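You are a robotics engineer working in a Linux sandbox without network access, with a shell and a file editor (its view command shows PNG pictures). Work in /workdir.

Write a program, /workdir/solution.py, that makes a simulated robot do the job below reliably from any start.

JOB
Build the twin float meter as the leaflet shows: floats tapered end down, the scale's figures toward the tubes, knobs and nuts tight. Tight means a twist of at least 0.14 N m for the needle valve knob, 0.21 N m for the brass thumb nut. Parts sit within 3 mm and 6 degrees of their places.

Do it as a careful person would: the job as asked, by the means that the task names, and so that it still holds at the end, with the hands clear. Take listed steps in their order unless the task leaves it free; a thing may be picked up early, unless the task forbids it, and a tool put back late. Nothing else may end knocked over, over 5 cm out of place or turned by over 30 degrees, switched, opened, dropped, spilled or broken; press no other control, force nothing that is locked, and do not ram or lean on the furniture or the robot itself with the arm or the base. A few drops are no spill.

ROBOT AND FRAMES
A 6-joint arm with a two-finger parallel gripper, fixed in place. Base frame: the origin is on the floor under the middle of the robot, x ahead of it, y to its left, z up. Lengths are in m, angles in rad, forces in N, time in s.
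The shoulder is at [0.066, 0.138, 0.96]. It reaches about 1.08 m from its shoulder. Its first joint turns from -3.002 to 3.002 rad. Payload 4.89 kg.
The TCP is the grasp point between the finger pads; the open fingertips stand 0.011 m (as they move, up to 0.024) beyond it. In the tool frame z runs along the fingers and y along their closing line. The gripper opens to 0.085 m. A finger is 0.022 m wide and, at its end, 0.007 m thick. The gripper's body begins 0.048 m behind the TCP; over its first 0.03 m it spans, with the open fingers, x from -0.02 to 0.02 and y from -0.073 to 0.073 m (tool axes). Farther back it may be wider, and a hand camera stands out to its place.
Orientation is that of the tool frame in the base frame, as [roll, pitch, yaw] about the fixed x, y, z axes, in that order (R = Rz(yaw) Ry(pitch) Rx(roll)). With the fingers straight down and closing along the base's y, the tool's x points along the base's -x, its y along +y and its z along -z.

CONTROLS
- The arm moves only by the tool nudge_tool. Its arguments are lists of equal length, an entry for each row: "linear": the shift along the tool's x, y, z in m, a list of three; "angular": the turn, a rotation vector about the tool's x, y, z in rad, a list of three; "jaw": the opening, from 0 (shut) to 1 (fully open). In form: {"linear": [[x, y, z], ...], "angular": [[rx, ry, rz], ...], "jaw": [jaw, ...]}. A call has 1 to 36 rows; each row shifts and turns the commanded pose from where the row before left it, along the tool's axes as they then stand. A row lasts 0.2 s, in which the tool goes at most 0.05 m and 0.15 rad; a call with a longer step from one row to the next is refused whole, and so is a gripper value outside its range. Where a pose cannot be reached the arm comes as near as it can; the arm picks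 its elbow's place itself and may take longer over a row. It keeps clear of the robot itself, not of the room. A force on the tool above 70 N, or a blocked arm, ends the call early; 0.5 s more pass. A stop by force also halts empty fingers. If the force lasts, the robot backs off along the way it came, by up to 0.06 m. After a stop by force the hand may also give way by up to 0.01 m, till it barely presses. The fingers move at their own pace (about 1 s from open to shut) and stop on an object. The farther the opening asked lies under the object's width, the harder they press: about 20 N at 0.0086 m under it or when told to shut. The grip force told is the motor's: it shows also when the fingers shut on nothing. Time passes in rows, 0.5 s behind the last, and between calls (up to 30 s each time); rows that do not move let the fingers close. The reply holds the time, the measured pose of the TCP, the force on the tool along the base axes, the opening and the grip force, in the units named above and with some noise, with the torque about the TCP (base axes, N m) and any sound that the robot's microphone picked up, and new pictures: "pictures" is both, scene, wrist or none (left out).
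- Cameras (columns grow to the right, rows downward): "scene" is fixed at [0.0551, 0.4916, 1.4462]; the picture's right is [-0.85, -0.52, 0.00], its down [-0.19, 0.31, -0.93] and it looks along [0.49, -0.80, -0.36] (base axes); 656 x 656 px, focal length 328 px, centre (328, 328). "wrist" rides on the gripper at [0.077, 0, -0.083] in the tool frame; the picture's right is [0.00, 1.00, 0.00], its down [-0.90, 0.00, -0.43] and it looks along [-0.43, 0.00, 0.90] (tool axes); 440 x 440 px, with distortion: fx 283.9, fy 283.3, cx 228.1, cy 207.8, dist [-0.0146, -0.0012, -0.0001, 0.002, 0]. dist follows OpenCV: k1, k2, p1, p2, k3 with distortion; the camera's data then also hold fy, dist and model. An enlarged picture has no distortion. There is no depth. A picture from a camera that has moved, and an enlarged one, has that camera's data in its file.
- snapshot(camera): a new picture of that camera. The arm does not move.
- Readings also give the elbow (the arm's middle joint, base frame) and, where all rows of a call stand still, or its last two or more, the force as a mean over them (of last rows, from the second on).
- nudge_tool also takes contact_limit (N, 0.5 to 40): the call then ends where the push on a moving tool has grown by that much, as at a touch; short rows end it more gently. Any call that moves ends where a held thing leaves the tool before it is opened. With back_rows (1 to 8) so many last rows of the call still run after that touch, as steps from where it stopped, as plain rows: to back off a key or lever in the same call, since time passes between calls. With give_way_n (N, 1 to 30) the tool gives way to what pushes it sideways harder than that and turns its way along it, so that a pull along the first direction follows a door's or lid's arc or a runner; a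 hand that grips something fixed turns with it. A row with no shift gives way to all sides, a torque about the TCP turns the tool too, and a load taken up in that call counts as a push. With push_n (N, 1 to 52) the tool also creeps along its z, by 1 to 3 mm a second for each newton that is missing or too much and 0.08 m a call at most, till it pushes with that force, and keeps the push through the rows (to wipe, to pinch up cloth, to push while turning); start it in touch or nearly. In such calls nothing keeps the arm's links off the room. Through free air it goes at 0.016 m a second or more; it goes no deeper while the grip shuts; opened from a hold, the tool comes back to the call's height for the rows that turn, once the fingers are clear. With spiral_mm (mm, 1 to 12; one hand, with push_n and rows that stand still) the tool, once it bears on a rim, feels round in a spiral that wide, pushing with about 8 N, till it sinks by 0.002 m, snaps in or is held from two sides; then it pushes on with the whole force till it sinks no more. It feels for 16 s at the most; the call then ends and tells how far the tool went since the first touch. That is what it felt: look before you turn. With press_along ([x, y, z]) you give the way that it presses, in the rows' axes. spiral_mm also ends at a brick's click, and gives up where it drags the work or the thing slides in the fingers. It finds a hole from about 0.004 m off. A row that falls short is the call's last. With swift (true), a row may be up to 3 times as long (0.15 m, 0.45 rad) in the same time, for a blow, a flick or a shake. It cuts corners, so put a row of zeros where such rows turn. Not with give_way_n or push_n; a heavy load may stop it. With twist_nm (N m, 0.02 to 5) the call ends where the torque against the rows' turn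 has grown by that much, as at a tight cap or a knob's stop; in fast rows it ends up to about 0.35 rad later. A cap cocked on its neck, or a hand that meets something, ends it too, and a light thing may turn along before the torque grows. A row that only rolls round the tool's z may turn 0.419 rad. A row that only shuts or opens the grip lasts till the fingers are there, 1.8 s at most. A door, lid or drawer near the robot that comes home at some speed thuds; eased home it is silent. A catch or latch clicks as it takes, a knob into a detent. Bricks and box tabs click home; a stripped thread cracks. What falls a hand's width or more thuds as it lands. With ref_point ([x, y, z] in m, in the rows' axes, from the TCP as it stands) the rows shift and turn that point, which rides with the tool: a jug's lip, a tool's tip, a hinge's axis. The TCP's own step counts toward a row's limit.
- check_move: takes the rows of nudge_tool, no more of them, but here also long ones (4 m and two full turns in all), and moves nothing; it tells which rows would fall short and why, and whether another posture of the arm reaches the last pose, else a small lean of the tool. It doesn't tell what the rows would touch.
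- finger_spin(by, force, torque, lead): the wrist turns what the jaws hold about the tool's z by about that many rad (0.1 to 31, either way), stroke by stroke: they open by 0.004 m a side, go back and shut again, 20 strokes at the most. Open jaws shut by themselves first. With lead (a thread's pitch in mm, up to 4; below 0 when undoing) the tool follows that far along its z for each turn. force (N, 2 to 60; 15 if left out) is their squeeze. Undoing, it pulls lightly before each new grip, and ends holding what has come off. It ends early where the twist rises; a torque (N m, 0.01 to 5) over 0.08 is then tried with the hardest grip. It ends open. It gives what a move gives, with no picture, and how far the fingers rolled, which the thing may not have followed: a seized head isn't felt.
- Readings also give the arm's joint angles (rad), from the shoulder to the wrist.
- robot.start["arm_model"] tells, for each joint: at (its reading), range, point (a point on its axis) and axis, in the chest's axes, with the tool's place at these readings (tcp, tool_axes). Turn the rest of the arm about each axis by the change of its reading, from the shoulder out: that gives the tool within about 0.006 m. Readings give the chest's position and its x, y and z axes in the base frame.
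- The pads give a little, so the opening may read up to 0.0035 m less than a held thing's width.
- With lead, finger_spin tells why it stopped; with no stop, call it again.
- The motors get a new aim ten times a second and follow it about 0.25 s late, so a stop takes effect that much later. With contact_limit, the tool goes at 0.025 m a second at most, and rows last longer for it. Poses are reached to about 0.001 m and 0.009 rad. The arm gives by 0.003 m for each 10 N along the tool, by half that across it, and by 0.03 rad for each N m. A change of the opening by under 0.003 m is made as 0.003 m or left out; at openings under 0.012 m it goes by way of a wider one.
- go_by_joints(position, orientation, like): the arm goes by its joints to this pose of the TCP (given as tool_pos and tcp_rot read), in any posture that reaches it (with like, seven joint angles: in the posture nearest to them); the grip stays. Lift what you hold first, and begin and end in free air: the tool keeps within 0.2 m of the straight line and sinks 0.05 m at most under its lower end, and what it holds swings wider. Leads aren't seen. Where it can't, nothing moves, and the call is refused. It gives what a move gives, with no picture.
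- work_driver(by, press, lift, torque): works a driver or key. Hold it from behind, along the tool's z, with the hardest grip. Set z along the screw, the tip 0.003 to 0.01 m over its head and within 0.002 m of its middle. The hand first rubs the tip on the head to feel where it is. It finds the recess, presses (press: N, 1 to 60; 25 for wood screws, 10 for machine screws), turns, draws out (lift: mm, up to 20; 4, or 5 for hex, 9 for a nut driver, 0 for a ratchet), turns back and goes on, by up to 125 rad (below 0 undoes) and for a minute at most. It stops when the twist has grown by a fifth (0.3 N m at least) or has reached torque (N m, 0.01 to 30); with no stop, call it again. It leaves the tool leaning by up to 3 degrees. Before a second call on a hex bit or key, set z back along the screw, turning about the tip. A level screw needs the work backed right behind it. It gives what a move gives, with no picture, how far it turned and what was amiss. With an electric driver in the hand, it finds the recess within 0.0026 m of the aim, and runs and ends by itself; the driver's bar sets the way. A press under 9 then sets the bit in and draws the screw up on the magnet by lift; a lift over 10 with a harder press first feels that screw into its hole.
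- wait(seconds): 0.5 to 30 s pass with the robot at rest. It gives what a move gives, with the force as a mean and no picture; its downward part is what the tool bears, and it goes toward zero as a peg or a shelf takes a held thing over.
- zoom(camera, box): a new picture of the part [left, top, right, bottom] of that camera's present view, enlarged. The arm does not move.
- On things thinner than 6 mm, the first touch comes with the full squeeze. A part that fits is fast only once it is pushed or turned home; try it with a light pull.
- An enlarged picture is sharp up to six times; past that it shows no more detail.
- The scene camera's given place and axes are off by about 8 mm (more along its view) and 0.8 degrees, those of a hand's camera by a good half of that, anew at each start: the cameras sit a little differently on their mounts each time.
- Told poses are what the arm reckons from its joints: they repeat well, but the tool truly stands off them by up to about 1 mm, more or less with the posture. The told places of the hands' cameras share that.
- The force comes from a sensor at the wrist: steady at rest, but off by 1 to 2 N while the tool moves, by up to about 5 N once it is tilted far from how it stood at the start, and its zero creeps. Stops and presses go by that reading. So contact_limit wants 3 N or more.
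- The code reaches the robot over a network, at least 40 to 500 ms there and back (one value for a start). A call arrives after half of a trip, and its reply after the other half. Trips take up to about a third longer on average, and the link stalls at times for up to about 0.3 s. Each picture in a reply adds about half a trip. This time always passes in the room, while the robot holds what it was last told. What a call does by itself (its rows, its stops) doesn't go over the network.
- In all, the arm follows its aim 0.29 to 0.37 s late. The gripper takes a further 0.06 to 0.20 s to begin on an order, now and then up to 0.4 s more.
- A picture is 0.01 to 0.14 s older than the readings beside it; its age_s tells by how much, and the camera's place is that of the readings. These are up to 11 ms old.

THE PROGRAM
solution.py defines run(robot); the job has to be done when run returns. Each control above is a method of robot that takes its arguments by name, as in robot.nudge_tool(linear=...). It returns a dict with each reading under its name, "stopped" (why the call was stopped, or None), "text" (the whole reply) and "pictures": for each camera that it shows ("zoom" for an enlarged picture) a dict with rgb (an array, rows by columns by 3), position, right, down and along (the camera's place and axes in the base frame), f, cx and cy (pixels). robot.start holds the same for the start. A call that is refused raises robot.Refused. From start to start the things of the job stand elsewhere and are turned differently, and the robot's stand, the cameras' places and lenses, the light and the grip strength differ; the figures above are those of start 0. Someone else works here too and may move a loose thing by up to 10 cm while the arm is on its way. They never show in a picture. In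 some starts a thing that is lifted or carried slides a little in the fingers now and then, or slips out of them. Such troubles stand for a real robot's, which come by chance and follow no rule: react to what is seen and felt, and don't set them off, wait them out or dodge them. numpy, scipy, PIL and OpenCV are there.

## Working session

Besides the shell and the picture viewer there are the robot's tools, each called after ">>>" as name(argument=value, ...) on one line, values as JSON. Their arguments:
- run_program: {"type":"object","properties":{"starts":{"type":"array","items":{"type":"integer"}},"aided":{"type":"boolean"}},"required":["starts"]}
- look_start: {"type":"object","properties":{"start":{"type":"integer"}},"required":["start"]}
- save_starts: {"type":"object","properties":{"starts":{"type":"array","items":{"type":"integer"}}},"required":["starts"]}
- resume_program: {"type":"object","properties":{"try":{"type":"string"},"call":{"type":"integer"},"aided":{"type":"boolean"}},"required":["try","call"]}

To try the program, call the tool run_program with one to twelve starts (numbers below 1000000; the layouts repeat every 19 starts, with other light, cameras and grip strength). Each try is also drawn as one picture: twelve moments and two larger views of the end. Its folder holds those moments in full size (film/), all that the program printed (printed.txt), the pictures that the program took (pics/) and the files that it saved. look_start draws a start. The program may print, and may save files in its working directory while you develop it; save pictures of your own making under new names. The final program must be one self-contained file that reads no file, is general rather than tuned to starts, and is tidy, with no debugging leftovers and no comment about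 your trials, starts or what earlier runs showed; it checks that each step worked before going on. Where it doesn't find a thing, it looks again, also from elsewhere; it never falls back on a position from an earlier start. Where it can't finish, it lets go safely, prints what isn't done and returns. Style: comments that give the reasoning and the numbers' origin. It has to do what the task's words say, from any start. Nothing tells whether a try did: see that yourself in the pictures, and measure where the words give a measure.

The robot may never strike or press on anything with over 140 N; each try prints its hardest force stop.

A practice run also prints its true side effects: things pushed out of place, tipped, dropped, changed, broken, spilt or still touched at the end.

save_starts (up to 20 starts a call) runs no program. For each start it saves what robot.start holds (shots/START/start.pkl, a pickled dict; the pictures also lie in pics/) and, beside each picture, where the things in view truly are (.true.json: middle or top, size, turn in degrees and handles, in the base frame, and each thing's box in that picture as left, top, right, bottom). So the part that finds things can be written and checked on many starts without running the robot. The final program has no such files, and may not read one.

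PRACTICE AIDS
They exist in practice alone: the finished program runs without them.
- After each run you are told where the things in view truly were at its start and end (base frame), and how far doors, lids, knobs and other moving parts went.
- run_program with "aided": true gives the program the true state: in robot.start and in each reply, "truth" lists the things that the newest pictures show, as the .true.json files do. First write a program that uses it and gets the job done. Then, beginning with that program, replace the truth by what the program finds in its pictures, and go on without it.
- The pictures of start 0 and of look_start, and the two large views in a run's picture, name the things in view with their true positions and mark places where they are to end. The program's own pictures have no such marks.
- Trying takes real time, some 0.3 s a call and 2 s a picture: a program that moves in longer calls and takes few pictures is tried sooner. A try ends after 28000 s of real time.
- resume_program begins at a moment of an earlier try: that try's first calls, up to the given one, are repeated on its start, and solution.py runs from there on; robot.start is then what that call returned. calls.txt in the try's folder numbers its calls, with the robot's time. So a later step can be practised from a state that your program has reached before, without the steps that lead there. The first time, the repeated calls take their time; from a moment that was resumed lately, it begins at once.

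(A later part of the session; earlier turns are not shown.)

```bash
cd /workdir; cat dev/p20_models.py; cat dev/x_dbg.py dev/build.py dev/x_drop.py dev/x_layout.py dev/x_set.py
```

```text
# ------------------------------------------------------- the things of the job
# All sizes are in mm, measured by fitting these models to enlarged pictures. Each thing's frame
# has its origin under its middle and z up, as it stands in the finished meter.

BENCH_HEIGHT = 0.74

BLOCK_TOP, PORT_TOP, ROD_TOP = 40, 49, 184
TUBE_LINE, ROD_X, SOCKET_X, PORT_X, PORT_Y = 8, 54, 22, 34, -45
FRONT_SLOT, BACK_SLOT = -18, 34

# The base's x runs to the right and its y to the back, as seen from the knobs' side.
BASE = Shape(
    [Box((-90, 90), (-68, 68), (0, 14)), Box((-66, 66), (-60, 44), (0, BLOCK_TOP)),
     Box((-88, 88), (-18, -2), (14, 36))]
    + [Post(s * ROD_X, TUBE_LINE, 4, (BLOCK_TOP, ROD_TOP)) for s in (-1, 1)]
    + [Post(s * PORT_X, PORT_Y, 8, (BLOCK_TOP, PORT_TOP)) for s in (-1, 1)],
    [rectangle(0, -8, BLOCK_TOP + 0.2, 66, 52, (24, 20), 4),
     circle(-SOCKET_X, TUBE_LINE, BLOCK_TOP + 0.2, 17, 32), circle(SOCKET_X, TUBE_LINE, BLOCK_TOP + 0.2, 14, 28)]
    + [rectangle(0, y, BLOCK_TOP + 0.2, 40.3, 2.3, (16, 2), 1) for y in (FRONT_SLOT, BACK_SLOT)]
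    + [circle(s * PORT_X, PORT_Y, PORT_TOP + 0.3, r, n) for s in (-1, 1) for r, n in ((7.9, 20), (4.3, 14))]
    + [circle(s * ROD_X, TUBE_LINE, ROD_TOP, 3, 10) for s in (-1, 1)],
    [(s * ROD_X, TUBE_LINE, (4, BLOCK_TOP + 3), (4, 160), 10) for s in (-1, 1)])


def bush_shape(r):
    return turned_shape([(0, 0), (r - 1.2, 0), (r, 1.2), (r, 18), (r - 1.9, 18), (r - 3.1, 16.8), (r - 3.1, 8), (0, 8)],
                        [circle(0, 0, 8, 1.4, 8)])


def stop_shape(r):
    return turned_shape([(0, 0), (r - 6.3, 0), (r - 4.8, 1.5), (r - 4.8, 8), (r - 1, 8), (r, 9), (r, 19),
                         (r - 1, 20), (0, 20)])


def float_shape(r, foot):
    return turned_shape([(0, 0), (foot, 0), (r, 6), (r, 19), (r, 22.5), (r - 0.4, 23), (0, 23)])


KNOB_SHAPE = turned_shape([(0, 0), (1, 0), (3, 3.6), (3, 8.5), (5.8, 8.5), (5.8, 16.5), (12, 16.5), (13, 17.4),
                           (13, 28.7), (11.9, 30), (0, 30)])
NUT_SHAPE = turned_shape([(4.3, 0), (8, 0), (8, 5), (13.2, 5), (14, 5.8), (14, 14), (13.2, 15), (4.3, 15)])


def tube_shape(r):
    """Clear glass: it hides nothing of itself and is known by its five dark rings."""
    rings = [circle(0, 0, z, r, 36, DARK_LINE) for z in (20, 35, 50, 65, 80)]
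    return Shape([Lathe([(r - 3, 0), (r, 0), (r, 100), (r - 3, 100)])], rings + [circle(0, 0, z, r, 20) for z in (0, 100)],
                 [(0, 0, (r, 0), (r, 100), 12)], opaque=[])


def plate_shape(half, opaque, marks):
    """A plate 80 x 104 with its face toward -y; marks are edges on that face as (x, z, x, z)."""
    edges = [rectangle(0, 0, z, 40, half, (16, 2), 0.7) for z in (0, 104)]
    edges += [segment((s * 40, y, 1), (s * 40, y, 103), 12) for s in (-1, 1) for y in (-half, half)]
    edges += [segment((a, -half, b), (c, -half, d), int(2 + np.hypot(c - a, d - b) / 5)) for a, b, c, d in marks]
    return Shape([Box((-40, 40), (-half, half), (0, 104))], edges, opaque=[Box((-40, 40), (-half, half), opaque)])


# The plates are 4 mm thick, less where their edges are rounded. Both edges of the clear guard's foot show.
SCALE_SHAPE = plate_shape(1.6, (0, 104), [(s * 17, 94, s * 38, 94) for s in (-1, 1)]
                          + [(s * 15.7, 95, s * 15.7, 102) for s in (-1, 1)])
GUARD_SHAPE = plate_shape(1.85, (16, 104), [(-39, 94.3, 39, 94.3)])
HEAD_SHAPE = Shape([Box((-66, 66), (-17, 17), (0, 16))],
                   [rectangle(0, 0, z, 66, 17, (24, 8), 5) for z in (0, 16)]
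                   + [circle(s * ROD_X, 0, 16, 4.7, 20) for s in (-1, 1)])

TRAY_FLOOR, TRAY_RIM = 4, 12


def tray_shape(holders, edges):
    rims = [Box((-125, 125), sorted((s * 126, s * 130)), (0, TRAY_RIM)) for s in (-1, 1)]
    rims += [Box(sorted((s * 121, s * 125)), (-130, 130), (0, TRAY_RIM)) for s in (-1, 1)]
    return Shape([Box((-125, 125), (-130, 130), (0, TRAY_FLOOR))] + rims + holders,
                 [rectangle(0, 0, TRAY_RIM, 124.3 - w, 129.3 - w, (30, 30), 5) for w in (0, 3)] + edges)


TUBE_HOLDERS = ((-60.5, 84, 16.5), (39.5, 84, 13.5))
KNOB_HOLDERS = ((-88, -87), (-28, -87))
SCALE_HOLDER, GUARD_HOLDER = 103.5, 47.5
TUBE_TRAY = tray_shape([Post(x, y, r, (0, 16)) for x, y, r in TUBE_HOLDERS],
                       [circle(x, y, 16, r - w, 16) for x, y, r in TUBE_HOLDERS for w in (0, 3)])
FRAME_TRAY = tray_shape([Box((-46, 46), (y - 6, y + 6), (0, 20)) for y in (SCALE_HOLDER, GUARD_HOLDER)]
                        + [Post(x, y, 7, (0, 12)) for x, y in KNOB_HOLDERS],
                        [rectangle(0, y, 20, 46, 6, (10, 2)) for y in (SCALE_HOLDER, GUARD_HOLDER)]
                        + [circle(x, y, 12, r, 10) for x, y in KNOB_HOLDERS for r in (3.5, 7)])


# An A3 sheet that leans back by 27 degrees. It is found within 6 mm, so it is made 8 mm wider.
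LEAFLET = Shape([Tent(218, 135, 260, 270)], [])


# -------------------------------------------------------------------- paints

class Paint:
    """A colour, as windows of hue (degrees), saturation and value; each may count less than fully.

    The windows hold about 98 % of a paint's pixels, once the trays and the bench are balanced to FURNITURE.
    """
    SOFTNESS = np.array([3, 0.06, 0.06], np.float32)

    def __init__(self, *windows):
        self.windows = [(np.array(w[:3], np.float32).T, w[3] if len(w) > 3 else 1) for w in windows]

    def likeness(self, hsv):
        return np.max([weight * np.clip(np.minimum(hsv - low, high - hsv) / self.SOFTNESS + 0.5, 0, 1).min(-1)
                       for (low, high), weight in self.windows], 0)


FURNITURE = np.array([(178, 167, 147), (71, 93, 114)])  # the trays' beige and the bench's blue in plain light
ANY_HUE = (-70, 310)
RED = Paint(((-15, 14), (0.5, 2), (0.15, 2)))
ORANGE = Paint(((15, 32), (0.7, 2), (0.25, 2)))
YELLOW = Paint(((41, 56), (0.66, 2), (0.25, 2)))
GREEN = Paint(((105, 155), (0.35, 2), (0.04, 2)))
BLUE = Paint(((213, 235), (0.5, 2), (0.15, 2)))
BLACK = Paint((ANY_HUE, (-1, 0.55), (-1, 0.24)), (ANY_HUE, (-1, 0.55), (-1, 0.33), 0.5))
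# In the light that a tray throws back, white is as beige as the tray, so beige doesn't speak against it.
WHITE = Paint((ANY_HUE, (-1, 0.13), (0.5, 2)), ((15, 75), (-1, 0.36), (0.25, 2), 0.5))
# Bare metal takes on the colours round it.
SILVER = Paint((ANY_HUE, (-1, 0.15), (0.5, 2)), (ANY_HUE, (-1, 0.4), (0.25, 2), 0.45))
# Where brass glints it is nearly white, which speaks for it only a little.
BRASS = Paint(((24, 47), (0.34, 0.72), (0.2, 2)), (ANY_HUE, (-1, 0.5), (0.92, 2), 0.6))
# Glass tints the beige trays and the blue bench toward the hues that lie between the two. Seen
# steeply it hardly does, so their own colours speak only a little against it.
GLASS = Paint(((49, 206), (-1, 0.33), (0.28, 2)), (ANY_HUE, (-1, 2), (-1, 2), 0.33))
# A single pane may not tint a tray at all, but it always dulls the bench's blue from 0.37 to about 0.2.
PANE = Paint(((49, 220), (-1, 0.28), (0.28, 2)), ((-70, 200), (-1, 2), (-1, 2), 0.5), ((215, 310), (-1, 2), (-1, 2), 0.5),
             (ANY_HUE, (-1, 2), (-1, 0.3), 0.5))


class Coat:
    """A convex piece of a thing in one paint. With `beyond`, a direction and a distance (mm), it is
    drawn only for eyes on the far side of that plane: there it covers the coats listed before.
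    Each of its pixels counts `weight` times."""

    def __init__(self, paint, points, beyond=None, weight=1):
        self.paint, self.points, self.beyond, self.weight = paint, points, beyond, weight

    def shows(self, eye):
        return self.beyond is None or eye @ self.beyond[0] > self.beyond[1] * MM


def hoops(*profile, at=(0, 0)):
    """Points round an upright axis, at each (radius, height) of a profile."""
    return np.concatenate([circle(*at, z, r, 16).points for r, z in profile])


def block(xs, ys, zs):
    return box_corners(Box(xs, ys, zs))


# What the fixtures have in the paints of the parts.
BASE_COATS = ([Coat(paint, block((-92, 92), (-70, 70), (0, 14))) for paint in (BLACK, PANE)]
              + [Coat(paint, block((-68, 68), (-62, 46), (14, 42))) for paint in (WHITE, PANE)]
              + [Coat(BRASS, hoops((11, BLOCK_TOP), (11, PORT_TOP), at=(s * PORT_X, PORT_Y))) for s in (-1, 1)]
              + [Coat(BRASS, block(sorted((s * 66, s * 90)), (-21, 1), (14, 38))) for s in (-1, 1)])
LEAFLET_COATS = [Coat(None, LEAFLET.solids[0].corners)]


# --------------------------------------------------------------------- parts

ROUND = np.radians(np.arange(0, 360, 10))
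ACROSS, ENDWISE = np.radians([0, 180]), np.radians([90, 270])


class Kind:
    """A sort of part. The pads may bear on it across `width`, between the heights of `band` (mm),
    with the tool's x at one of the azimuths round the part's axis. The last coat without a
    `beyond` is the one by which it is looked for. `mirrored` parts may go in either end up."""

    def __init__(self, name, shape, coats, width, band, azimuths=ROUND, mirrored=False):
        self.name, self.shape, self.coats, self.mirrored = name, shape, coats, mirrored
        self.azimuths, self.turned, self.plate = azimuths, azimuths is ROUND, azimuths is ENDWISE
        self.width, self.band = width * MM, np.array(band) * MM
        self.paint = [coat.paint for coat in coats if coat.beyond is None][-1]
        self.hull = np.concatenate([coat.points for coat in coats])


def bush_kind(name, r):
    return Kind(name, bush_shape(r), [Coat(GREEN, hoops((r - 1.2, 0), (r, 1.2), (r, 18)))], 2 * r, (1.2, 18))


def tube_kind(name, r):
    return Kind(name, tube_shape(r), [Coat(GLASS, hoops((r, 0), (r, 100)))], 2 * r, (60, 100), mirrored=True)


def float_kind(name, r, foot, paint):
    cap = hoops((r, 19), (r, 23))
    coats = [Coat(SILVER, cap), Coat(paint, hoops((foot, 0), (r, 6), (r, 19))), Coat(SILVER, cap, (EZ, 19))]
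    return Kind(name, float_shape(r, foot), coats, 2 * r, (6, 22.5))


def stop_kind(name, r):
    coats = [Coat(ORANGE, hoops((r - 6.3, 0), (r - 4.8, 1.5), (r - 4.8, 8))), Coat(ORANGE, hoops((r, 8.5), (r, 19.5)))]
    return Kind(name, stop_shape(r), coats, 2 * r, (9, 19))


STEM = hoops((5.8, 8.5), (5.8, 16.5))
KNOB = Kind("needle valve knob", KNOB_SHAPE,
            [Coat(SILVER, hoops((1, 0), (3, 3.6), (3, 8.5))), Coat(BRASS, STEM), Coat(YELLOW, hoops((13, 17), (13, 29.5))),
             Coat(BRASS, STEM, (-EZ, -16.5))], 26, (17.4, 28.7))
WIDE_BUSH, NARROW_BUSH = bush_kind("wide tube bush", 16.5), bush_kind("narrow tube bush", 13.5)
WIDE_TUBE, NARROW_TUBE = tube_kind("wide sight tube", 13), tube_kind("narrow sight tube", 10)
WIDE_FLOAT, NARROW_FLOAT = float_kind("wide float", 9, 6, RED), float_kind("narrow float", 6.25, 4, BLACK)
WIDE_STOP, NARROW_STOP = stop_kind("wide float stop", 14.5), stop_kind("narrow float stop", 11.5)
# The plates are held by their edges: at their slots a finger on a face would meet the stops.
# Their small marks are surer signs than their faces, so they are given as much weight.
SCALE = Kind("scale plate", SCALE_SHAPE,
             [Coat(WHITE, block((-40, 40), (-2, 2), (0, 104))),
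              Coat(RED, block((-38, -16), (-2, -2), (95, 103)), (-EY, 2), 35),
              Coat(BLACK, block((16, 38), (-2, -2), (95, 103)), (-EY, 2), 35)], 80, (60, 104), ENDWISE)
GUARD = Kind("splash guard", GUARD_SHAPE,
             [Coat(PANE, block((-40, 40), (-2, 2), (0, 94))), Coat(BLUE, block((-40, 40), (-2, 2), (94, 104)), weight=10)],
             80, (60, 104), ENDWISE)
HEAD = Kind("head block", HEAD_SHAPE, [Coat(BLUE, block((-66, 66), (-17, 17), (0, 16)))], 34, (0, 16), ACROSS, True)
NUT = Kind("brass thumb nut", NUT_SHAPE,
           [Coat(BRASS, hoops((8, 0), (8, 5))), Coat(BRASS, hoops((14, 5.4), (14, 14.6))),
            Coat(BLACK, hoops((4.3, 15)), (EZ, 15)), Coat(BLACK, hoops((4.3, 0)), (-EZ, 0))], 28, (5.8, 14))
import pickle, traceback, time
SPY=[None];CAP=[2700]
def say(*a):
    with open('log.txt','a') as f: print(f'{SPY[0].clock:6.0f} {SPY[0].n:4d}' if SPY[0] else '',*a,file=f)
def mm(v): return np.round(np.asarray(v)/MM,1).tolist()
def heard(arm): return [l for l in arm.reply['text'].split('\n') if 'heard' in l]
def show(f,bench): return f"{f.kind.name} q{f.quality:.2f} c{f.cover:.2f} s{f.spill:.2f} e{f.support:.2f} n{f.points} at {np.round(bench.local(f.middle)/MM).tolist()} tilt {np.degrees(angle(f.pose.axis,EZ)):.0f}"
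def _pk(x): return ('pose',x.p,x.R) if isinstance(x,Pose) else x
def keep(tag,world,views=(),**k):
    d=dict(tag=tag,n=SPY[0].n,tool=_pk(world.arm.pose),gap=world.arm.gap,held=world.held and world.held.name,in_hand=_pk(world.in_hand),
      things=[(t.name,'tube' if t.shape is TUBE_TRAY else '',_pk(t.pose),getattr(t,'on_base',None) is not None) for t in [world.base]+world.things+world.parts if t.pose is not None],
      views=[(v.number,_pk(v.told),v.f,v.centre,_pk(v.tool),v.gap) for v in views],mount=views and (_pk(views[0].mount.error),views[0].mount.gain),**{a:_pk(b) for a,b in k.items()})
    with open('events.pkl','ab') as f: pickle.dump(d,f)
class Spy:
    def __init__(s,robot):
        s.r=robot;s.start=robot.start;s.Refused=robot.Refused;s.T={};s.upd(robot.start);s.n=0;s.clock=0;SPY[0]=s
    def upd(s,r):
        for t in r.get('truth',[]) or []:
            for k in list(s.T):
                if k[0]==t['name'] and (np.linalg.norm(np.subtract(k[1],t['centre']))<0.02 or not any(w in k[0] for w in('knob','nut'))): del s.T[k]
            s.T[(t['name'],tuple(t['centre']))]=t
        s.last=r.get('truth') or []
    def __getattr__(s,n):
        def call(**k):
            if s.clock>CAP[0]: raise RuntimeError('time cap')
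            r=getattr(s.r,n)(**k);s.n+=1;s.clock=r.get('clock') or s.clock
            if 'truth' in r: s.upd(r)
            h=[l for l in r['text'].split('\n') if 'heard' in l]
            if h: say('HEARD',h)
            if r.get('stopped') and 'contact_limit' not in k and 'twist_nm' not in k: say('STOPPED',r['stopped'])
            return r
        return call
_zoom=Eyes.zoom
def zoom(self,target,span):
    v=_zoom(self,target,span);v.number=SPY[0].n;v.tool=self.arm.pose;v.gap=self.arm.gap;return v
Eyes.zoom=zoom
_sort=Finder.sort_out
def sort_out(self,views):
    keep('survey',self.world,views=views,bench=self.bench,outline=self.outline);_sort(self,views)
Finder.sort_out=sort_out
def report(job):
    T=list(SPY[0].T.values())
    for p in [job.world.base]+job.world.things+job.world.parts:
        if p.pose is None: say('MISSING',p.name);continue
        c=[t for t in T if p.name in t['name']]
        if c:
            t=min(c,key=lambda t:np.linalg.norm(t['centre']-p.middle));e=(p.middle-t['centre'])[:2 if not isinstance(p,Part) else 3]
            tl=np.degrees(angle(p.pose.axis,EZ))
            say('found',p.name,mm(e),round(tl),t['tilt'],'WRONG' if np.linalg.norm(e)>0.003 or abs(tl-t['tilt'])>9 else '')
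def nut_truth(job):
    if not SPY[0].T: return
    job.finder.eyes.zoom(job.world.base.pose((0,0,0.15)),0.3)
    say('truth',[(t['name'].split()[-1],round(mm(job.world.base.pose.local(t['centre']))[0]),t['foot_top_z'],t['tilt'],t['yaw']) for t in SPY[0].last if any(w in t['name'] for w in('nut','head','stop'))])
def finale(job):
    w=job.world;say('DONE',job.done,'cpu',round(time.process_time()))
    if w.base.pose is not None and w.held is None:
        try:
            for az in (0.5,-0.5): v=job.finder.eyes.look(w.base.pose([0,0,0.1]),0.25,job.finder.front+az,0.9,0.4);keep('final',w,views=[v])
        except Trouble as e: say(e)
        for t in SPY[0].last: say('end',t['name'],mm(w.base.pose.local(t['centre'])),t['foot_top_z'],t['tilt'])
_run=run
def run(robot):
    try: _run(robot)
    except Exception: say(traceback.format_exc());print(traceback.format_exc()[-600:])
# build.py final | build.py [extras]
import sys,glob,re
src=''.join(open(p).read() for p in sorted(glob.glob('/workdir/dev/p[0-9][0-9]_*.py')))
if sys.argv[1:]==['final']:
    src=''.join(l for l in src.splitlines(True) if not l.rstrip().endswith('#D')).replace('  #FULL','')
else: src+=''.join('\n\n'+open(e).read() for e in ['/workdir/dev/x_dbg.py']+sys.argv[1:])
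open('/workdir/solution.py','w').write(src)
compile(src,'solution.py','exec');print(len(src.splitlines()),'lines')
# stress: lets go of parts on the way, in the layouts of DROPS
import os
DROP=dict(on=False,rng=None,due=None)
_pass=World.pass_through
def pass_through(self,corners,**o):
    if self.held is not None and DROP['due'] is not None:
        poses=[q for a,b in zip(corners,corners[1:]) for q in self.arm.linkage.way(a,b,0.04,0.14)]
        if DROP['due']<len(poses):
            arm=self.arm;k=DROP['due'];DROP['due']=None
            arm.follow(poses[:k+1],rest=0);P=arm.pose@self.in_hand
            say('DROP',self.held.name,'from',np.round(self.base.pose.local(P.p)/MM).tolist())
            arm.set_gap(min(arm.gap+6*MM,FULL_GAP));arm.set_gap(0)
            raise Trouble('dropped on purpose')
        DROP['due']-=len(poses)
    _pass(self,corners,**o)
World.pass_through=pass_through
NEEDS={2:[4,6,8,12,13,14],3:[5,7,9,12,13,14],4:[6,8,12,13,14],5:[7,9,12,13,14],8:[12,13,14],9:[12,13,14],12:[13,14]}
_jobrun=Job.run
def jobrun(self):
    n=layout(self.world.robot);say('layout',n,os.getcwd())
    if n not in DROPS: return _jobrun(self)
    rng=np.random.default_rng(int(self.world.robot.start['pictures']['wrist']['rgb'].sum())+SEED)
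    Screwing.__enter__=lambda s:s;Screwing.__exit__=lambda s,*a:None;Screwing.screw_in=Screwing.tighten=lambda s:None
    for s in STEPS:
        if s.kind in THREADS: s.end=s.release
    CAP[0]=DROPCAP;self.finder.find_fixtures();report(self);skip=set()
    for i,step in enumerate(STEPS):
        if i in skip: continue
        say('=====',step.kind.name);big=step.kind.plate or step.kind is HEAD
        DROP['due']=int(rng.integers(0,22 if step.kind.plate else 16)) if rng.random()<(0.9 if big else PDROP) else None
        try: self.fit_part(step);self.done+=1
        except Trouble as e:
            say('FAILED',step.kind.name,e);skip|=set(NEEDS.get(i,[]));DROP['due']=None
            for p in [p for p in self.world.parts if p.kind is step.kind and p.pose is None][:1]: self.world.parts.remove(p)
Job.run=jobrun
_find=Finder.find
def find(self,part,last_seen=None):
    _find(self,part,last_seen)
    c=[t for t in SPY[0].T.values() if part.name in t['name']];B=self.world.base.pose
    say('FOUND',None if part.pose is None else (np.round(B.local(part.middle)/MM).tolist(),round(np.degrees(angle(part.pose.axis,EZ)))),'true',[(np.round(B.local(t['centre'])/MM).tolist(),t['tilt']) for t in c])
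Finder.find=find
SIG={0: [0.06, 0.49, 1.45, -0.04], 1: [0.22, 0.64, 1.45, -0.82], 2: [0.06, -0.5, 1.28, -0.85], 3: [0.23, -0.5, 1.44, -0.24], 4: [0.4, -0.5, 1.28, -0.79], 5: [0.4, 0.64, 1.29, -0.84], 6: [0.22, -0.65, 1.44, -1.0], 7: [0.4, 0.64, 1.45, -1.44], 8: [0.4, -0.65, 1.44, -1.09], 9: [0.22, -0.5, 1.44, -0.21], 10: [0.4, 0.49, 1.45, -0.81], 11: [0.22, -0.64, 1.28, -1.65], 12: [0.06, -0.65, 1.28, -0.69], 13: [0.4, 0.64, 1.28, -1.36], 14: [0.4, -0.65, 1.44, -0.46], 15: [0.4, -0.65, 1.28, -1.3], 16: [0.4, 0.64, 1.29, -1.06], 17: [0.23, 0.64, 1.29, -0.11], 18: [0.06, -0.65, 1.28, -0.93]}
def layout(robot):
    s=robot.start;v=np.r_[s['pictures']['scene']['position'],s['joint angles'][0]]
    return min(SIG,key=lambda n:np.abs(v-SIG[n]).sum())
DROPS={6,12,4};SEED=0;PDROP=0.4;DROPCAP=2400
```

```bash
cd /workdir; cat dev/p65_recognise.py; cat dev/u3.py dev/u4.py dev/sub.py
```

```text
# --------------------------------------------------------- recognising parts

@functools.lru_cache(None)
def attitudes(kind):
    """The ways in which a part may stand, lean or lie, as rotations."""
    # Each entry has a turn about y, then a tilt about x (degrees), and how many headings are tried.
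    if kind.turned:
        ways = [(0, 0, 1), (0, 22, 8), (0, 56, 12), (0, 90, 20), (0, 124, 12), (0, 158, 8), (0, 180, 1)]
    else:
        ways = [(0, tilt, 24) for tilt in (0, 90, -90, 180)]
        ways += [(spin, tilt, 16) for tilt in (-70, -45, -20, 20, 45, 70) for spin in range(0, 360, 45)] * kind.plate
        ways += [(spin, tilt, 16) for tilt in (0, 45, 90) for spin in (20, 45, 70, 90)] * kind.mirrored
    return [turn(2 * np.pi * k / count * EZ) @ turn(np.radians(tilt) * EX) @ turn(np.radians(spin) * EY)
            for spin, tilt, count in ways for k in range(count) if 0 <= tilt <= 90 or not kind.mirrored]


def is_level(R):
    return abs(R[2, 2]) > np.cos(0.02)


def apart(kind, a, b):
    """How far apart two poses of a part are, where that is most."""
    return np.linalg.norm(a(kind.hull) - b(kind.hull), axis=1).max()


def in_sight(place, eye, things):
    return not any(blocked(np.array([place + 6 * MM * EZ]), eye, solid, thing.pose)[0]
                   for thing in things for solid in thing.shape.opaque if solid.high[2] > 25 * MM)


class Evidence:
    """What some views show of the paints, but for what the things that are known account for."""

    def __init__(self, views, known):
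        self.views, self.known, self.maps = views, known, {}

    def votes(self, view, paint):
        """For each pixel, from 1 (the paint) to -1 (another); 0 where it tells nothing."""
        if (view, paint) not in self.maps:
            open_to_view = np.ones(view.rgb.shape[:2], np.uint8)
            for thing in self.known:
                for coat in thing.coats:
                    points = thing.pose(coat.points)
                    if coat.paint in (None, paint) and view.camera.local(points)[:, 2].max() > 0.02:
                        cv2.fillConvexPoly(open_to_view, view.outline(points), 0, shift=4)
            self.maps[view, paint] = (2 * view.likeness(paint) - 1) * cv2.erode(open_to_view, np.ones((5, 5)))
        return self.maps[view, paint]

    def spots(self, paint, plan, height, allowed, count=6):
        """The places where the views agree best on a patch of the paint, at about a height."""
        votes = np.array([plan.draw(view, self.votes(view, paint), height) for view in self.views])
        share = np.maximum(votes, 0).sum(0) / np.maximum(np.abs(votes).sum(0), 1.5) * allowed
        share = cv2.GaussianBlur(share, (0, 0), 3 * MM / plan.cell)
        places = []
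        while len(places) < count and share.max() > 0.1:
            # A broad patch gives one place: its middle.
            _, patches = cv2.connectedComponents((share > 0.6 * share.max()).astype(np.uint8))
            patch = patches == patches.flat[share.argmax()]
            places.append(np.r_[plan.places[patch].mean(0), height])
            share[cv2.dilate(patch.astype(np.uint8), np.ones((round(16 * MM / plan.cell) | 1,) * 2)) > 0] = 0
        return places

    def near(self, place, count=4):
        """The views that show a place, one from each standpoint, those that show it best first."""
        def room(view):
            return min(view.side / 2 - np.abs(view.project(place) - view.side / 2).max(), 0.04 * view.scale(place))
        views = sorted((v for v in self.views if v.shows(place, 6) and in_sight(place, v.camera.p, self.known)),
                       key=room, reverse=True)
        return [v for k, v in enumerate(views)
                if all(np.linalg.norm(v.told.p - w.told.p) > 0.01 for w in views[:k])][:count]


class Shadows:
    """Slides a part's outlines, as the views would cast them on the floor, over the paints there."""
    CELLS = 64

    def __init__(self, evidence, views, kind, place, floor):
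        self.kind, self.views, self.place, self.floor = kind, views, place, floor
        self.plan = Plan(place, kind.shape.size * 1.1, kind.shape.size * 2.2 / self.CELLS)
        weights = {coat.paint: coat.weight for coat in kind.coats}
        self.paints = list(weights)
        self.spectra = np.fft.rfft2([[weights[paint] * self.plan.draw(view, evidence.votes(view, paint), floor)
                                      for paint in self.paints] for view in views])

    def slide(self, R):
        """The votes that the part gathers in an attitude where it gathers most, and its pose there."""
        pose = Pose(self.place - R @ self.kind.shape.middle, R)
        pose = pose.shifted((self.floor - pose(self.kind.hull)[:, 2].min()) * EZ)
        labels = np.zeros((len(self.views), self.CELLS, self.CELLS), np.uint8)
        for view, drawn in zip(self.views, labels):
            eye = view.camera.p
            for coat in self.kind.coats:
                if coat.shows(pose.local(eye)):
                    rays = pose(coat.points) - eye
                    cast = eye[:2] + rays[:, :2] * (self.floor - eye[2]) / np.minimum(rays[:, 2:], -0.02)
                    cells = np.rint(16 * (cast - self.plan.corner) / self.plan.cell).astype(np.int32)
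                    cv2.fillConvexPoly(drawn, cv2.convexHull(cells), 1 + self.paints.index(coat.paint), shift=4)
        outlines = labels[:, None] == 1 + np.arange(len(self.paints))[:, None, None]
        votes = np.fft.irfft2((self.spectra * np.fft.rfft2(outlines).conj()).sum((0, 1)))
        reach = self.CELLS // 4
        votes = np.roll(votes, (reach, reach), (0, 1))[:2 * reach + 1, :2 * reach + 1]
        row, column = np.unravel_index(votes.argmax(), votes.shape)
        return votes.max(), pose.shifted(np.array([column - reach, row - reach, 0]) * self.plan.cell)

    def polish(self, votes, pose):
        """Tries small turns of the part; one that stands level stays so."""
        for step in (0.16, 0.08, 0.04, 0.02):
            axes = [EZ] + [unit(np.cross(pose.axis, EZ)), pose.axis][:0 if is_level(pose.R) else 2 - self.kind.turned]
            for axis in axes:
                tries = [self.slide(turn(s * step * axis) @ pose.R) for s in (-1, 1)]
                votes, pose = max([(votes, pose)] + tries, key=lambda t: t[0])
        return pose


def rest(world, kind, pose):
    """The pose moved onto the floor that its lowest point is near to."""
    points = pose(kind.hull)
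    lowest = points[points[:, 2] < points[:, 2].min() + 0.5 * MM].mean(0)
    return pose.shifted((world.floor(lowest + 3 * MM * EZ) - points[:, 2].min()) * EZ)


class Finding:
    """A part fitted to some views from a first pose, and how well they bear it out.

    `cover` is the share of its outline that has the right paint, `spill` the share of the rim
    round it that has its paint too, and `support` the share of its edges that are seen.
    `votes` is the sum of all votes within its outline.
    """

    def __init__(self, evidence, views, kind, pose, stiffness, search):
        others = [(thing.shape, thing.pose) for thing in evidence.known
                  if np.linalg.norm(thing.middle - pose.p) < thing.shape.size / 2 + 0.12]
        wide = max(kind.shape.size / 30 / MM, 2.5)
        fit = Fit(views, kind.shape, pose, (wide, 0.8 * wide, 0.6 * wide, 1.5, 1.5, 1, 1), stiffness, others, search)
        self.kind, self.pose, self.support, self.points = kind, fit.pose, fit.support, fit.points
        inside, outside = [[0]], [[-1]]
        for view, slack in zip(views, fit.slack):
            pose, labels = fit.pose.shifted(slack), np.zeros(view.rgb.shape[:2], np.uint8)
            for k, coat in enumerate(kind.coats):
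                if coat.shows(pose.local(view.camera.p)):
                    cv2.fillConvexPoly(labels, view.outline(pose(coat.points)), k + 1, shift=4)
            scale = view.scale(pose(kind.shape.middle))
            rim = cv2.dilate(labels, np.ones((round(6 * MM * scale) | 1,) * 2)) > 0
            free, stride = np.isinf(view.hand_depth), max(round((scale * 0.7 * MM) ** 2), 1)
            inside += [evidence.votes(view, coat.paint)[(labels == k + 1) & free][::stride].repeat(coat.weight)
                       for k, coat in enumerate(kind.coats)]
            outside.append(evidence.votes(view, kind.paint)[rim & (labels == 0) & free][::stride])
        self.cover, self.spill = (np.maximum(v, 0).sum() / max(np.abs(v).sum(), 0.5 * len(v))
                                  for v in map(np.concatenate, (inside, outside)))
        self.votes = np.concatenate(inside).sum()
        self.discord = 0.1 * np.mean((fit.slack ** 2).sum(1)) / (2 * MM) ** 2
        # What shows less than a third of its edges proves little.
        whole = sum(len(kind.shape.contour(fit.pose.local(view.camera.p)).points) for view in views)
        self.quality = (self.cover - self.spill + self.support - self.discord) * min(3 * self.points / whole, 1)

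    @property
    def middle(self):
        return self.pose(self.kind.shape.middle)


def resting(world, evidence, views, kind, pose, search):
    """The finding for a loose part: it stays on its floor, and level if it was."""
    tilting = 1e5 if is_level(pose.R) else 0
    finding = Finding(evidence, views, kind, pose, (0, 0, 1e3, tilting, tilting, 0), search)
    settled = rest(world, kind, finding.pose)
    if abs(settled.p[2] - finding.pose.p[2]) > 0.5 * MM:
        finding = Finding(evidence, views, kind, settled, (0, 0, 1e3, tilting, tilting, 0), 4)
    return finding


WELL_SEEN = 0.65  # a right pose shows 0.7 to 0.9 of an opaque part's edges, a wrong one about 0.3


def likeliest(findings):
    """Edges that are found count for a pose and those that are missing against it, however many it has."""
    points, votes = max(f.points for f in findings), max(max(f.votes for f in findings), 1)
    # A plate that is seen edge on covers little, and so easily has the right paint all over.
    return max(findings, key=lambda f: (f.votes / votes - f.discord if f.kind.plate else f.quality - f.support)
               + (f.support - 0.3) * f.points / points + 0.04 * is_level(f.pose.R))


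def shaken(world, evidence, views, finding):
    """Fits again from attitudes close by while many edges are missing: the fit may have caught on wrong ones."""
    kind = finding.kind
    for step in np.array([9, 14]) * MM / kind.shape.size:
        if finding.support > WELL_SEEN:
            break
        axes = [heading(k * np.pi / 3) for k in range(6)] + [s * EZ for s in (-1, -0.5, 0.5, 1) if not kind.turned]
        poses = [rest(world, kind, finding.pose.turned(step * axis, finding.middle)) for axis in axes]
        finding = likeliest([finding] + [resting(world, evidence, views, kind, pose, 4) for pose in poses])
    upright = EZ * np.sign(finding.pose.axis[2])
    if not is_level(finding.pose.R) and angle(finding.pose.axis, upright) < 0.2:
        pose = rest(world, kind, finding.pose.turned(swing(finding.pose.axis, upright), finding.middle))
        finding = likeliest([finding, resting(world, evidence, views, kind, pose, 4)])
    return finding


def bedded(kind, pose, heights):
    """The pose in which a plate would lie on ground of some heights: on the lowest plane that clears them all."""
    middle, up = pose(kind.shape.middle), pose.R[:, 1] * np.sign(pose.R[2, 1])
    points = pose(np.array(list(itertools.product(range(-38, 39, 4), [0], range(2, 103, 4)))) * MM)
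    terms = np.c_[(middle - points)[:, :2], np.ones(len(points))]
    plane = linprog((0, 0, 1), -terms, -heights(points), bounds=(None, None)).x
    return pose.turned(swing(up, np.r_[plane[:2], 1]), middle).shifted((plane[2] + 2 * MM - middle[2]) * EZ)


def toppled(world, evidence, views, finding):
    """A plate may also lie or lean on other things: it is tried lying higher up, and in all poses round its top."""
    kind, obstacles = finding.kind, world.obstacles()
    balls = Thing(kind.name, kind.shape).balls() * [1, 1, 1, 0.5]

    def afloat(pose):
        return Finding(evidence, views, kind, pose, (0, 0, 0, 0, 0, 0), 4)

    def touches(pose, within):
        return abs(obstacles.clearance(placed(balls, pose))) < within

    findings = [finding, afloat(finding.pose)]
    for height in world.floor(finding.middle) + np.array([0, 8, 16, 24]) * MM:
        shadows = Shadows(evidence, views, kind, finding.pose(kind.coats[-1].points).mean(0) / 2 + finding.middle / 2, height)
        lying = max((shadows.slide(R) for R in attitudes(kind) if abs(R[2, 1]) > 0.99), key=lambda t: t[0])
        findings.append(afloat(shadows.polish(*lying)))
    pose = likeliest(findings).pose
    poses = [pose.turned(a * pose.R[:, 0], pose((0, 0, 99 * MM))) for a in np.arange(0.1, 6.2, 0.1)]
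    findings += [afloat(pose) for pose in poses if touches(pose, 7 * MM)]
    best = likeliest([f for f in findings if touches(f.pose, 4 * MM)] or findings)
    if abs(best.pose.R[2, 1]) < 0.85:
        return best
    # What it lies on tells its slope better than the pictures do; but it may only just miss that.
    lying = likeliest([Finding(evidence, views, kind, bedded(kind, best.pose, under), (0, 0, 1e5, 1e7, 1e7, 0), 6)
                       for under in (obstacles.tops, lambda points: np.full(len(points), world.floor(best.middle)))])
    return lying if lying.quality > best.quality - 0.15 or apart(kind, lying.pose, best.pose) < 6 * MM else best


def leaning(pose):
    """The poses of a plate in a slot, whose play lets it lean by about 3 degrees."""
    return [pose.turned(lean * pose.R[:, 0], pose((0, 0, 8 * MM))) for lean in (0, 0.048, -0.048)]


def red_corner(views, pose):
    """How well the views bear out the red corner that the scale has on its face, at a pose."""
    corner = pose(segment((-36, -2, 99), (-18, -2, 99), 9).points)
    return sum((view.sample(view.likeness(RED), view.project(corner)[None]) - 0.3).mean()
               for view in views if pose.local(view.camera.p)[1] < -0.05 and view.shows(corner).all())


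def facing(world, views, kind, pose):
    """Of the poses in which a plate has the same outline, the one that it is taken to have."""
    if kind is GUARD:
        # Its faces are alike: the one that is to the front, or else on top, counts as its front.
        return max(pose, pose @ level_pose((0, 0, 0), np.pi), key=lambda p: p.R[:, 1] @ (world.base.pose.R[:, 1] - EZ))
    # Where no mark shows, it has turned the least since it was last seen.
    poses = [pose] + [pose.turned(np.pi * axis, pose(kind.shape.middle)) for axis in pose.R.T]
    return max(poses, key=lambda p: red_corner(views, p) + 0.02 * np.trace(p.R @ world.attitude.T))


def recognise(world, evidence, kind, place, thorough=True):
    """The best finding for a part of a kind that may be near a place, or None without a view of it."""
    holders = [seat.pose for seat in world.holders
               if kind in seat.kinds and np.linalg.norm(seat.pose(kind.shape.middle) - place) < 15 * MM]
    if kind.plate:
        holders = [pose for holder in holders for pose in leaning(holder)]
    if not evidence.near(place):
        return None
    for ways in (attitudes(kind)[::3], attitudes(kind))[:1 + thorough]:
        views = evidence.near(place)
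        shadows = Shadows(evidence, views, kind, place, world.floor(place))
        tries = sorted((shadows.slide(R) for R in ways), key=lambda t: -t[0])
        votes, pose = tries[0]
        if votes > 0 and evidence.near(pose(kind.shape.middle)):
            place = pose(kind.shape.middle)
    # Either end up is always tried, and the best few of the other attitudes that differ from each other.
    level, tilted = [], []
    for votes, pose in tries:
        picks, most = (level, 1 + thorough) if is_level(pose.R) else (tilted, 1 + 2 * thorough)
        if len(picks) < most and all(angle(pose.axis, other.axis) > 0.6 for other in picks):
            picks.append(shadows.polish(votes, pose))
    search = 2 + kind.shape.size / 15 / MM
    held, level, tilted = ([resting(world, evidence, views, kind, pose, search) for pose in poses]
                           for poses in (holders, level, tilted))
    findings = [likeliest(group) for group in (level + held, tilted) if group]
    if thorough and likeliest(findings).support < WELL_SEEN:
        findings = [shaken(world, evidence, views, finding) for finding in findings]
    best = likeliest(findings)
    if kind.plate:
        slotted = [f for f, holder in zip(held, holders)
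                   if abs(holder.local(f.pose.p)[1]) < 2.5 * MM and f.quality > max(best.quality - 0.15, 0.9)]
        if slotted:
            best = likeliest(slotted)
        elif thorough:
            best = toppled(world, evidence, views, best)
        best.pose = facing(world, views, kind, best.pose)
    return best
import sys;__name__='x';exec(open('dev/t15.py').read())
class R: pass
def fullworld(s):
    w0,V,T,P,vs=mkworld(s);r=R();r.start=pickle.load(open(f'shots/{s}/start.pkl','rb'))
    w=World(r);w.base.pose=P;w.things=[t for t in w0.things if not isinstance(t,Part)];w.parts=[t for t in w0.things if isinstance(t,Part)]
    for t in T:
        if t['name'] in KINDS and not KINDS[t['name']].plate:
            k=KINDS[t['name']];pose=level_pose([*t['centre'][:2],t['foot_top_z'][0]],np.radians(t['yaw']))
            if t['tilt']>3:
                f=recognise(w,Evidence(t['views'],[]),k,np.array(t['centre']));pose=f.pose
            w.parts.append(Part(k,pose))
    f=Finder(w);f.bench=P;f.outline=P([(-.53,-.249,0),(.53,-.249,0),(.53,.37,0),(-.53,.37,0)])[:,:2].astype(np.float32)
    tray=[t for t in w.things if t.shape is FRAME_TRAY][0]
    w.holders=[Seat([SCALE, GUARD], at_mm(0, y, TRAY_FLOOR), tray, 16) for y in (SCALE_HOLDER, GUARD_HOLDER)]
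    return w,f,Hands(w,f)
if __name__=='x' and sys.argv[0].endswith('u3.py'):
  for s in map(int,sys.argv[1:]):
    w,f,h=fullworld(s);line=f'{s} spot {mm(f.bench.local(f.free_spot(None)))}'
    for st in STEPS:
        seat=Seat([st.kind],st.release,w.base,st.depth);part=min((p for p in w.parts if p.kind is st.kind and p.on_base is None),key=lambda p:np.linalg.norm(p.middle-seat.pose.p))
        t0=time.time();m=plan_move(w,part,seat.pose,6)
        if m.take is None:
            ms=[plan_move(w,part,g.pose) for g in h.stopovers(part)[:2]];line+=f' | {st.kind.name} STAGE {[round(m.cost,1) for m in ms]} t{time.time()-t0:.1f}'
        else: line+=f' | {m.cost:.1f} L{np.degrees(angle(m.grip.tool.axis,-EZ)):.0f} b{m.grip.bearing*1000:.0f}'+(f' t{time.time()-t0:.1f}' if time.time()-t0>2 else '')
        part.on_base=st.release;w.move_base(w.base.pose)
        if st.kind in THREADS: sc=Screwing(h,part);line+=f' W{sc.low:.2f}:{sc.high:.2f}'
        part.on_base=st.end;w.move_base(w.base.pose)
    print(line,flush=True)
import sys;A=sys.argv[1:];sys.argv=['x'];exec(open('dev/u3.py').read())
def go(w,goal,gap=None,tag=''):
    balls=w.moving_balls() if gap is None else np.r_[w.moving_balls(),gripper_balls(round(gap/MM))]
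    try: across,down=w.route(goal,balls)
    except NoWay: print('   NOWAY',tag);across=None
    if across is not None and (across[1] is not across[2] or down[0] is not down[1]): print('   lean',tag,round(np.degrees(angle(across[1].axis,across[2].axis))),round(np.degrees(angle(down[0].axis,down[1].axis))))
    w.arm.aim=w.arm.pose=goal
    if gap: w.arm.gap=gap
for s in map(int,A):
    w,f,h=fullworld(s);print(s,'dist',round(np.linalg.norm((w.base.pose.p-w.arm.linkage.root)[:2]),3),flush=True)
    for st in STEPS:
        seat=Seat([st.kind],st.release,w.base,st.depth);part=min((p for p in w.parts if p.kind is st.kind and p.on_base is None),key=lambda p:np.linalg.norm(p.middle-seat.pose.p))
        m=plan_move(w,part,seat.pose,6)
        if m.take is None:
            g=h.stopovers(part)[0];part.pose=g.pose;m=plan_move(w,part,seat.pose)
        n=st.kind.name
        go(w,m.take.pose.shifted(STANDOFF*EZ),m.take.gap,n+' take')
        w.held=part;w.in_hand=m.grip.tool.inverse() ;w.in_hand=m.take.pose.inverse()@m.start;w.arm.gap=st.kind.width
        stance=best_stance(w,Grip(part.kind,w.in_hand.inverse()),seat.pose,w.obstacles(),np.array([True,False]) if st.kind.plate else True)
        hover=stance.pose.shifted((seat.depth+HOVER)*EZ)
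        if st.kind.plate: go(w,h.over_bench(hover),None,n+' bench')
        go(w,hover,None,n+' hover')
        w.held=None;w.arm.aim=w.arm.pose=stance.pose.shifted(STANDOFF*EZ);w.arm.gap=stance.gap
        part.on_base=st.end;w.move_base(w.base.pose)
def sub(p,*pairs):
    p='/workdir/dev/'+p;s=open(p).read()
    for a,b in pairs:
        assert s.count(a)==1,(a,s.count(a))
        s=s.replace(a,b)
    open(p,'w').write(s)
```

```bash
cd /workdir; grep -h -B6 "no room to take" runs/01[5-9]*/log.txt | grep -v "  lower" | grep -E "FOUND|no room|=====" | uniq | cut -c1-170 | head -40; grep -l "no room to take" runs/*/log.txt; cat dev/x_nut.py; cat dev/t15.py | head -30
```

```text
  1199  692 FOUND ([-81.0, -27.0, 6.0], 95) true [([-78.0, -121.0, 2.0], 90)]
  1199  692 TROUBLE there is no room to take it []
  1251  710 FOUND ([-132.0, -27.0, 7.0], 93) true [([-131.0, -121.0, 2.0], 90)]
  1251  710 TROUBLE there is no room to take it []
   790  441 FOUND ([-91.0, -27.0, 25.0], 88) true [([-92.0, -26.0, 25.0], 88)]
   790  441 TROUBLE there is no room to take it []
   828  446 FOUND ([-91.0, -27.0, 25.0], 88) true [([-92.0, -26.0, 25.0], 88)]
   828  446 TROUBLE there is no room to take it []
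   866  451 FOUND ([-91.0, -27.0, 25.0], 88) true [([-92.0, -26.0, 25.0], 88)]
   866  451 TROUBLE there is no room to take it []
   904  456 FOUND ([-91.0, -27.0, 25.0], 88) true [([-92.0, -26.0, 25.0], 88)]
   904  456 TROUBLE there is no room to take it []
   942  461 FOUND ([-91.0, -27.0, 25.0], 88) true [([-92.0, -26.0, 25.0], 88)]
   942  461 TROUBLE there is no room to take it []
   980  466 FOUND ([-91.0, -27.0, 25.0], 88) true [([-92.0, -26.0, 25.0], 88)]
   980  466 TROUBLE there is no room to take it []
  1018  471 FOUND ([-91.0, -27.0, 25.0], 88) true [([-92.0, -26.0, 25.0], 88)]
  1018  471 TROUBLE there is no room to take it []
  1056  476 FOUND ([-91.0, -27.0, 25.0], 88) true [([-92.0, -26.0, 25.0], 88)]
  1056  476 TROUBLE there is no room to take it []
  1094  481 FOUND ([-91.0, -27.0, 25.0], 88) true [([-92.0, -26.0, 25.0], 88)]
  1094  481 TROUBLE there is no room to take it []
  1132  486 FOUND ([-91.0, -27.0, 25.0], 88) true [([-92.0, -26.0, 25.0], 88)]
  1132  486 TROUBLE there is no room to take it []
  1170  491 FOUND ([-91.0, -27.0, 25.0], 88) true [([-92.0, -26.0, 25.0], 88)]
  1170  491 TROUBLE there is no room to take it []
  1202  492 FAILED narrow float stop there is no room to take it
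  1278  525 FOUND ([-60.0, -159.0, 2.0], 90) true [([-60.0, -158.0, 2.0], 90)]
  1278  525 TROUBLE there is no room to take it []
  1293  530 FOUND ([-60.0, -159.0, 2.0], 90) true [([-60.0, -158.0, 2.0], 90)]
  1293  530 TROUBLE there is no room to take it []
  1307  535 FOUND ([-60.0, -159.0, 2.0], 90) true [([-60.0, -158.0, 2.0], 90)]
  1307  535 TROUBLE there is no room to take it []
  1321  540 FOUND ([-60.0, -159.0, 2.0], 90) true [([-60.0, -158.0, 2.0], 90)]
  1321  540 TROUBLE there is no room to take it []
  1335  545 FOUND ([-60.0, -159.0, 2.0], 90) true [([-60.0, -158.0, 2.0], 90)]
  1335  545 TROUBLE there is no room to take it []
  1347  550 FOUND ([-60.0, -159.0, 2.0], 90) true [([-60.0, -158.0, 2.0], 90)]
  1347  550 TROUBLE there is no room to take it []
  1360  555 FOUND ([-60.0, -159.0, 2.0], 90) true [([-60.0, -158.0, 2.0], 90)]
runs/019_start12/log.txt
runs/019_start4/log.txt
_tighten=Screwing.tighten;JOB=[None]
_init=Job.__init__
def init(self,robot): _init(self,robot);JOB[0]=self
Job.__init__=init
def ladder(s,step,levels):
    arm=s.arm
    for T in levels:
        roll=arm.linkage.roll(arm.aim);arm.send(s.regrip(roll-s.low)+[(STILL,STILL,0)]*2);t0=arm.torque[2]-s.rest_twist
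        n=int(min(s.high-s.low,1.7)/step);free=arm.send([(STILL,step*EZ,0)]*n,twist_nm=T)
        say('ladder',step,T,'t0',round(t0,2),'free' if free else 'STOP',round(arm.linkage.roll(arm.pose)-s.low,2),round(arm.torque[2]-s.rest_twist,2),(arm.stopped or '')[:90]);nut_truth(JOB[0])
        if free: break
def tighten(s):
    if s.part.kind is not NUT or getattr(s.part,'tried',0): return _tighten(s)
    s.part.tried=1
    _tb=s.turn_by
    def tb(*a):
        r=_tb(*a);nut_truth(JOB[0]);return r
    s.turn_by=tb
    tw=s.wring(0.29);say('WRUNG',round(tw,2))
    if tw>=0.29: return
    for k in range(3): say('FAST');s.turn_by(s.high-s.low)
    ladder(s,0.41,(0.2,0.24,0.28,0.32,0.36))
    for k in range(2): say('FAST');s.turn_by(s.high-s.low)
    ladder(s,0.1,(0.2,0.24,0.28))
    for k in range(2): say('FAST');s.turn_by(s.high-s.low)
    arm=s.arm
    for per in (0.8,0.8,0.44):
        roll=arm.linkage.roll(arm.aim);arm.send(s.regrip(roll-s.low))
        try: arm.send([(STILL,per*EZ,0)]*int(2.4/per)+[(STILL,STILL,0)]*2,swift=True)
        except SPY[0].Refused as e: say('refused',str(e)[:150])
        say('SWIFT',per,round(arm.torque[2]-s.rest_twist,2),arm.stopped);nut_truth(JOB[0])
Screwing.tighten=tighten
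exec(open('dev/lib.py').read())
KINDS={k.name:k for k in (KNOB,WIDE_BUSH,NARROW_BUSH,WIDE_TUBE,NARROW_TUBE,WIDE_FLOAT,NARROW_FLOAT,WIDE_STOP,NARROW_STOP,SCALE,GUARD,HEAD,NUT)}
def mkworld(s):
    V,T,P,m=load(s)
    log,_=pickle.load(open(f'/workdir/data/c{s}.pkl','rb'))
    for tag,a,r in log:
        if 'zoom' in r['pictures']:
            v=[v for t,v in V if v.rgb.shape==r['pictures']['zoom']['rgb'].shape and np.array_equal(v.rgb[:3],r['pictures']['zoom']['rgb'][:3])][0]
            v.note_hand(placed(gripper_balls(85),Pose(a['tool_pos'],Rotation.from_euler('xyz',a['tcp_rot']).as_matrix())))
    vs=[v for t,v in V if t in('obl','top')]
    w=World.__new__(World);w.bench_height=0.74;w.held=None;w.parts=[];w.holders=[];w.base=Thing("base",BASE,P,BASE_COATS)
    v=View(log[0][2]['pictures']['wrist'],m);f=v.rgb.astype(np.float32)+1
    pl=Plan(P([0,0.15,0]),0.4,4*MM)
    light=np.clip((f.min(2)/np.percentile(f.min(2),95)-0.5)*3,0,1)
    r=pl.find(pl.draw(v,light,0.74,0.3),[(-235,235,-20,25,-1),(-210,210,0,25,1)],P.yaw+np.arange(-.3,.31,.03))
    w.things=[Thing('leaflet',LEAFLET,level_pose((r[1],r[2],0.74),r[3]),LEAFLET_COATS)]
    for t in T:
        if 'tray' in t['name']: w.things.append(Thing(t['name'],TUBE_TRAY if 'tube' in t['name'] else FRAME_TRAY,level_pose([*t['centre'][:2],0.74],np.radians(t['yaw']))))
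        if t['name'] in('scale plate','splash guard'): w.things.append(Part(KINDS[t['name']],level_pose([*t['centre'][:2],t['foot_top_z'][0]],np.radians(t['yaw']))))
    trays=[t for t in w.things if 'tray' in t.name];fl=np.array(list(itertools.product(range(-110,111,10),range(-110,111,10),[4])))*MM
    px=np.concatenate([v.sample(v.rgb,v.project(t.pose(fl))[None])[0][v.shows(t.pose(fl))] for v in vs for t in trays])
    m.gain=TRAY_BEIGE/np.median(px,0)
    return w,V,T,P,vs
if __name__=='__main__':
  for s in map(int,sys.argv[1:]):
    w,V,T,P,vs=mkworld(s);t0=time.time()
    plan=Plan(P([0,0.05,0]),0.6,3*MM);loc=P.local(np.dstack([plan.places,plan.places[...,0]*0+.74]))
    allowed=(np.abs(loc[...,0])<0.53)&(loc[...,1]>-0.25)&(loc[...,1]<0.37)
    ev=Evidence(vs,w.standing())
    for kind in KINDS.values():
```

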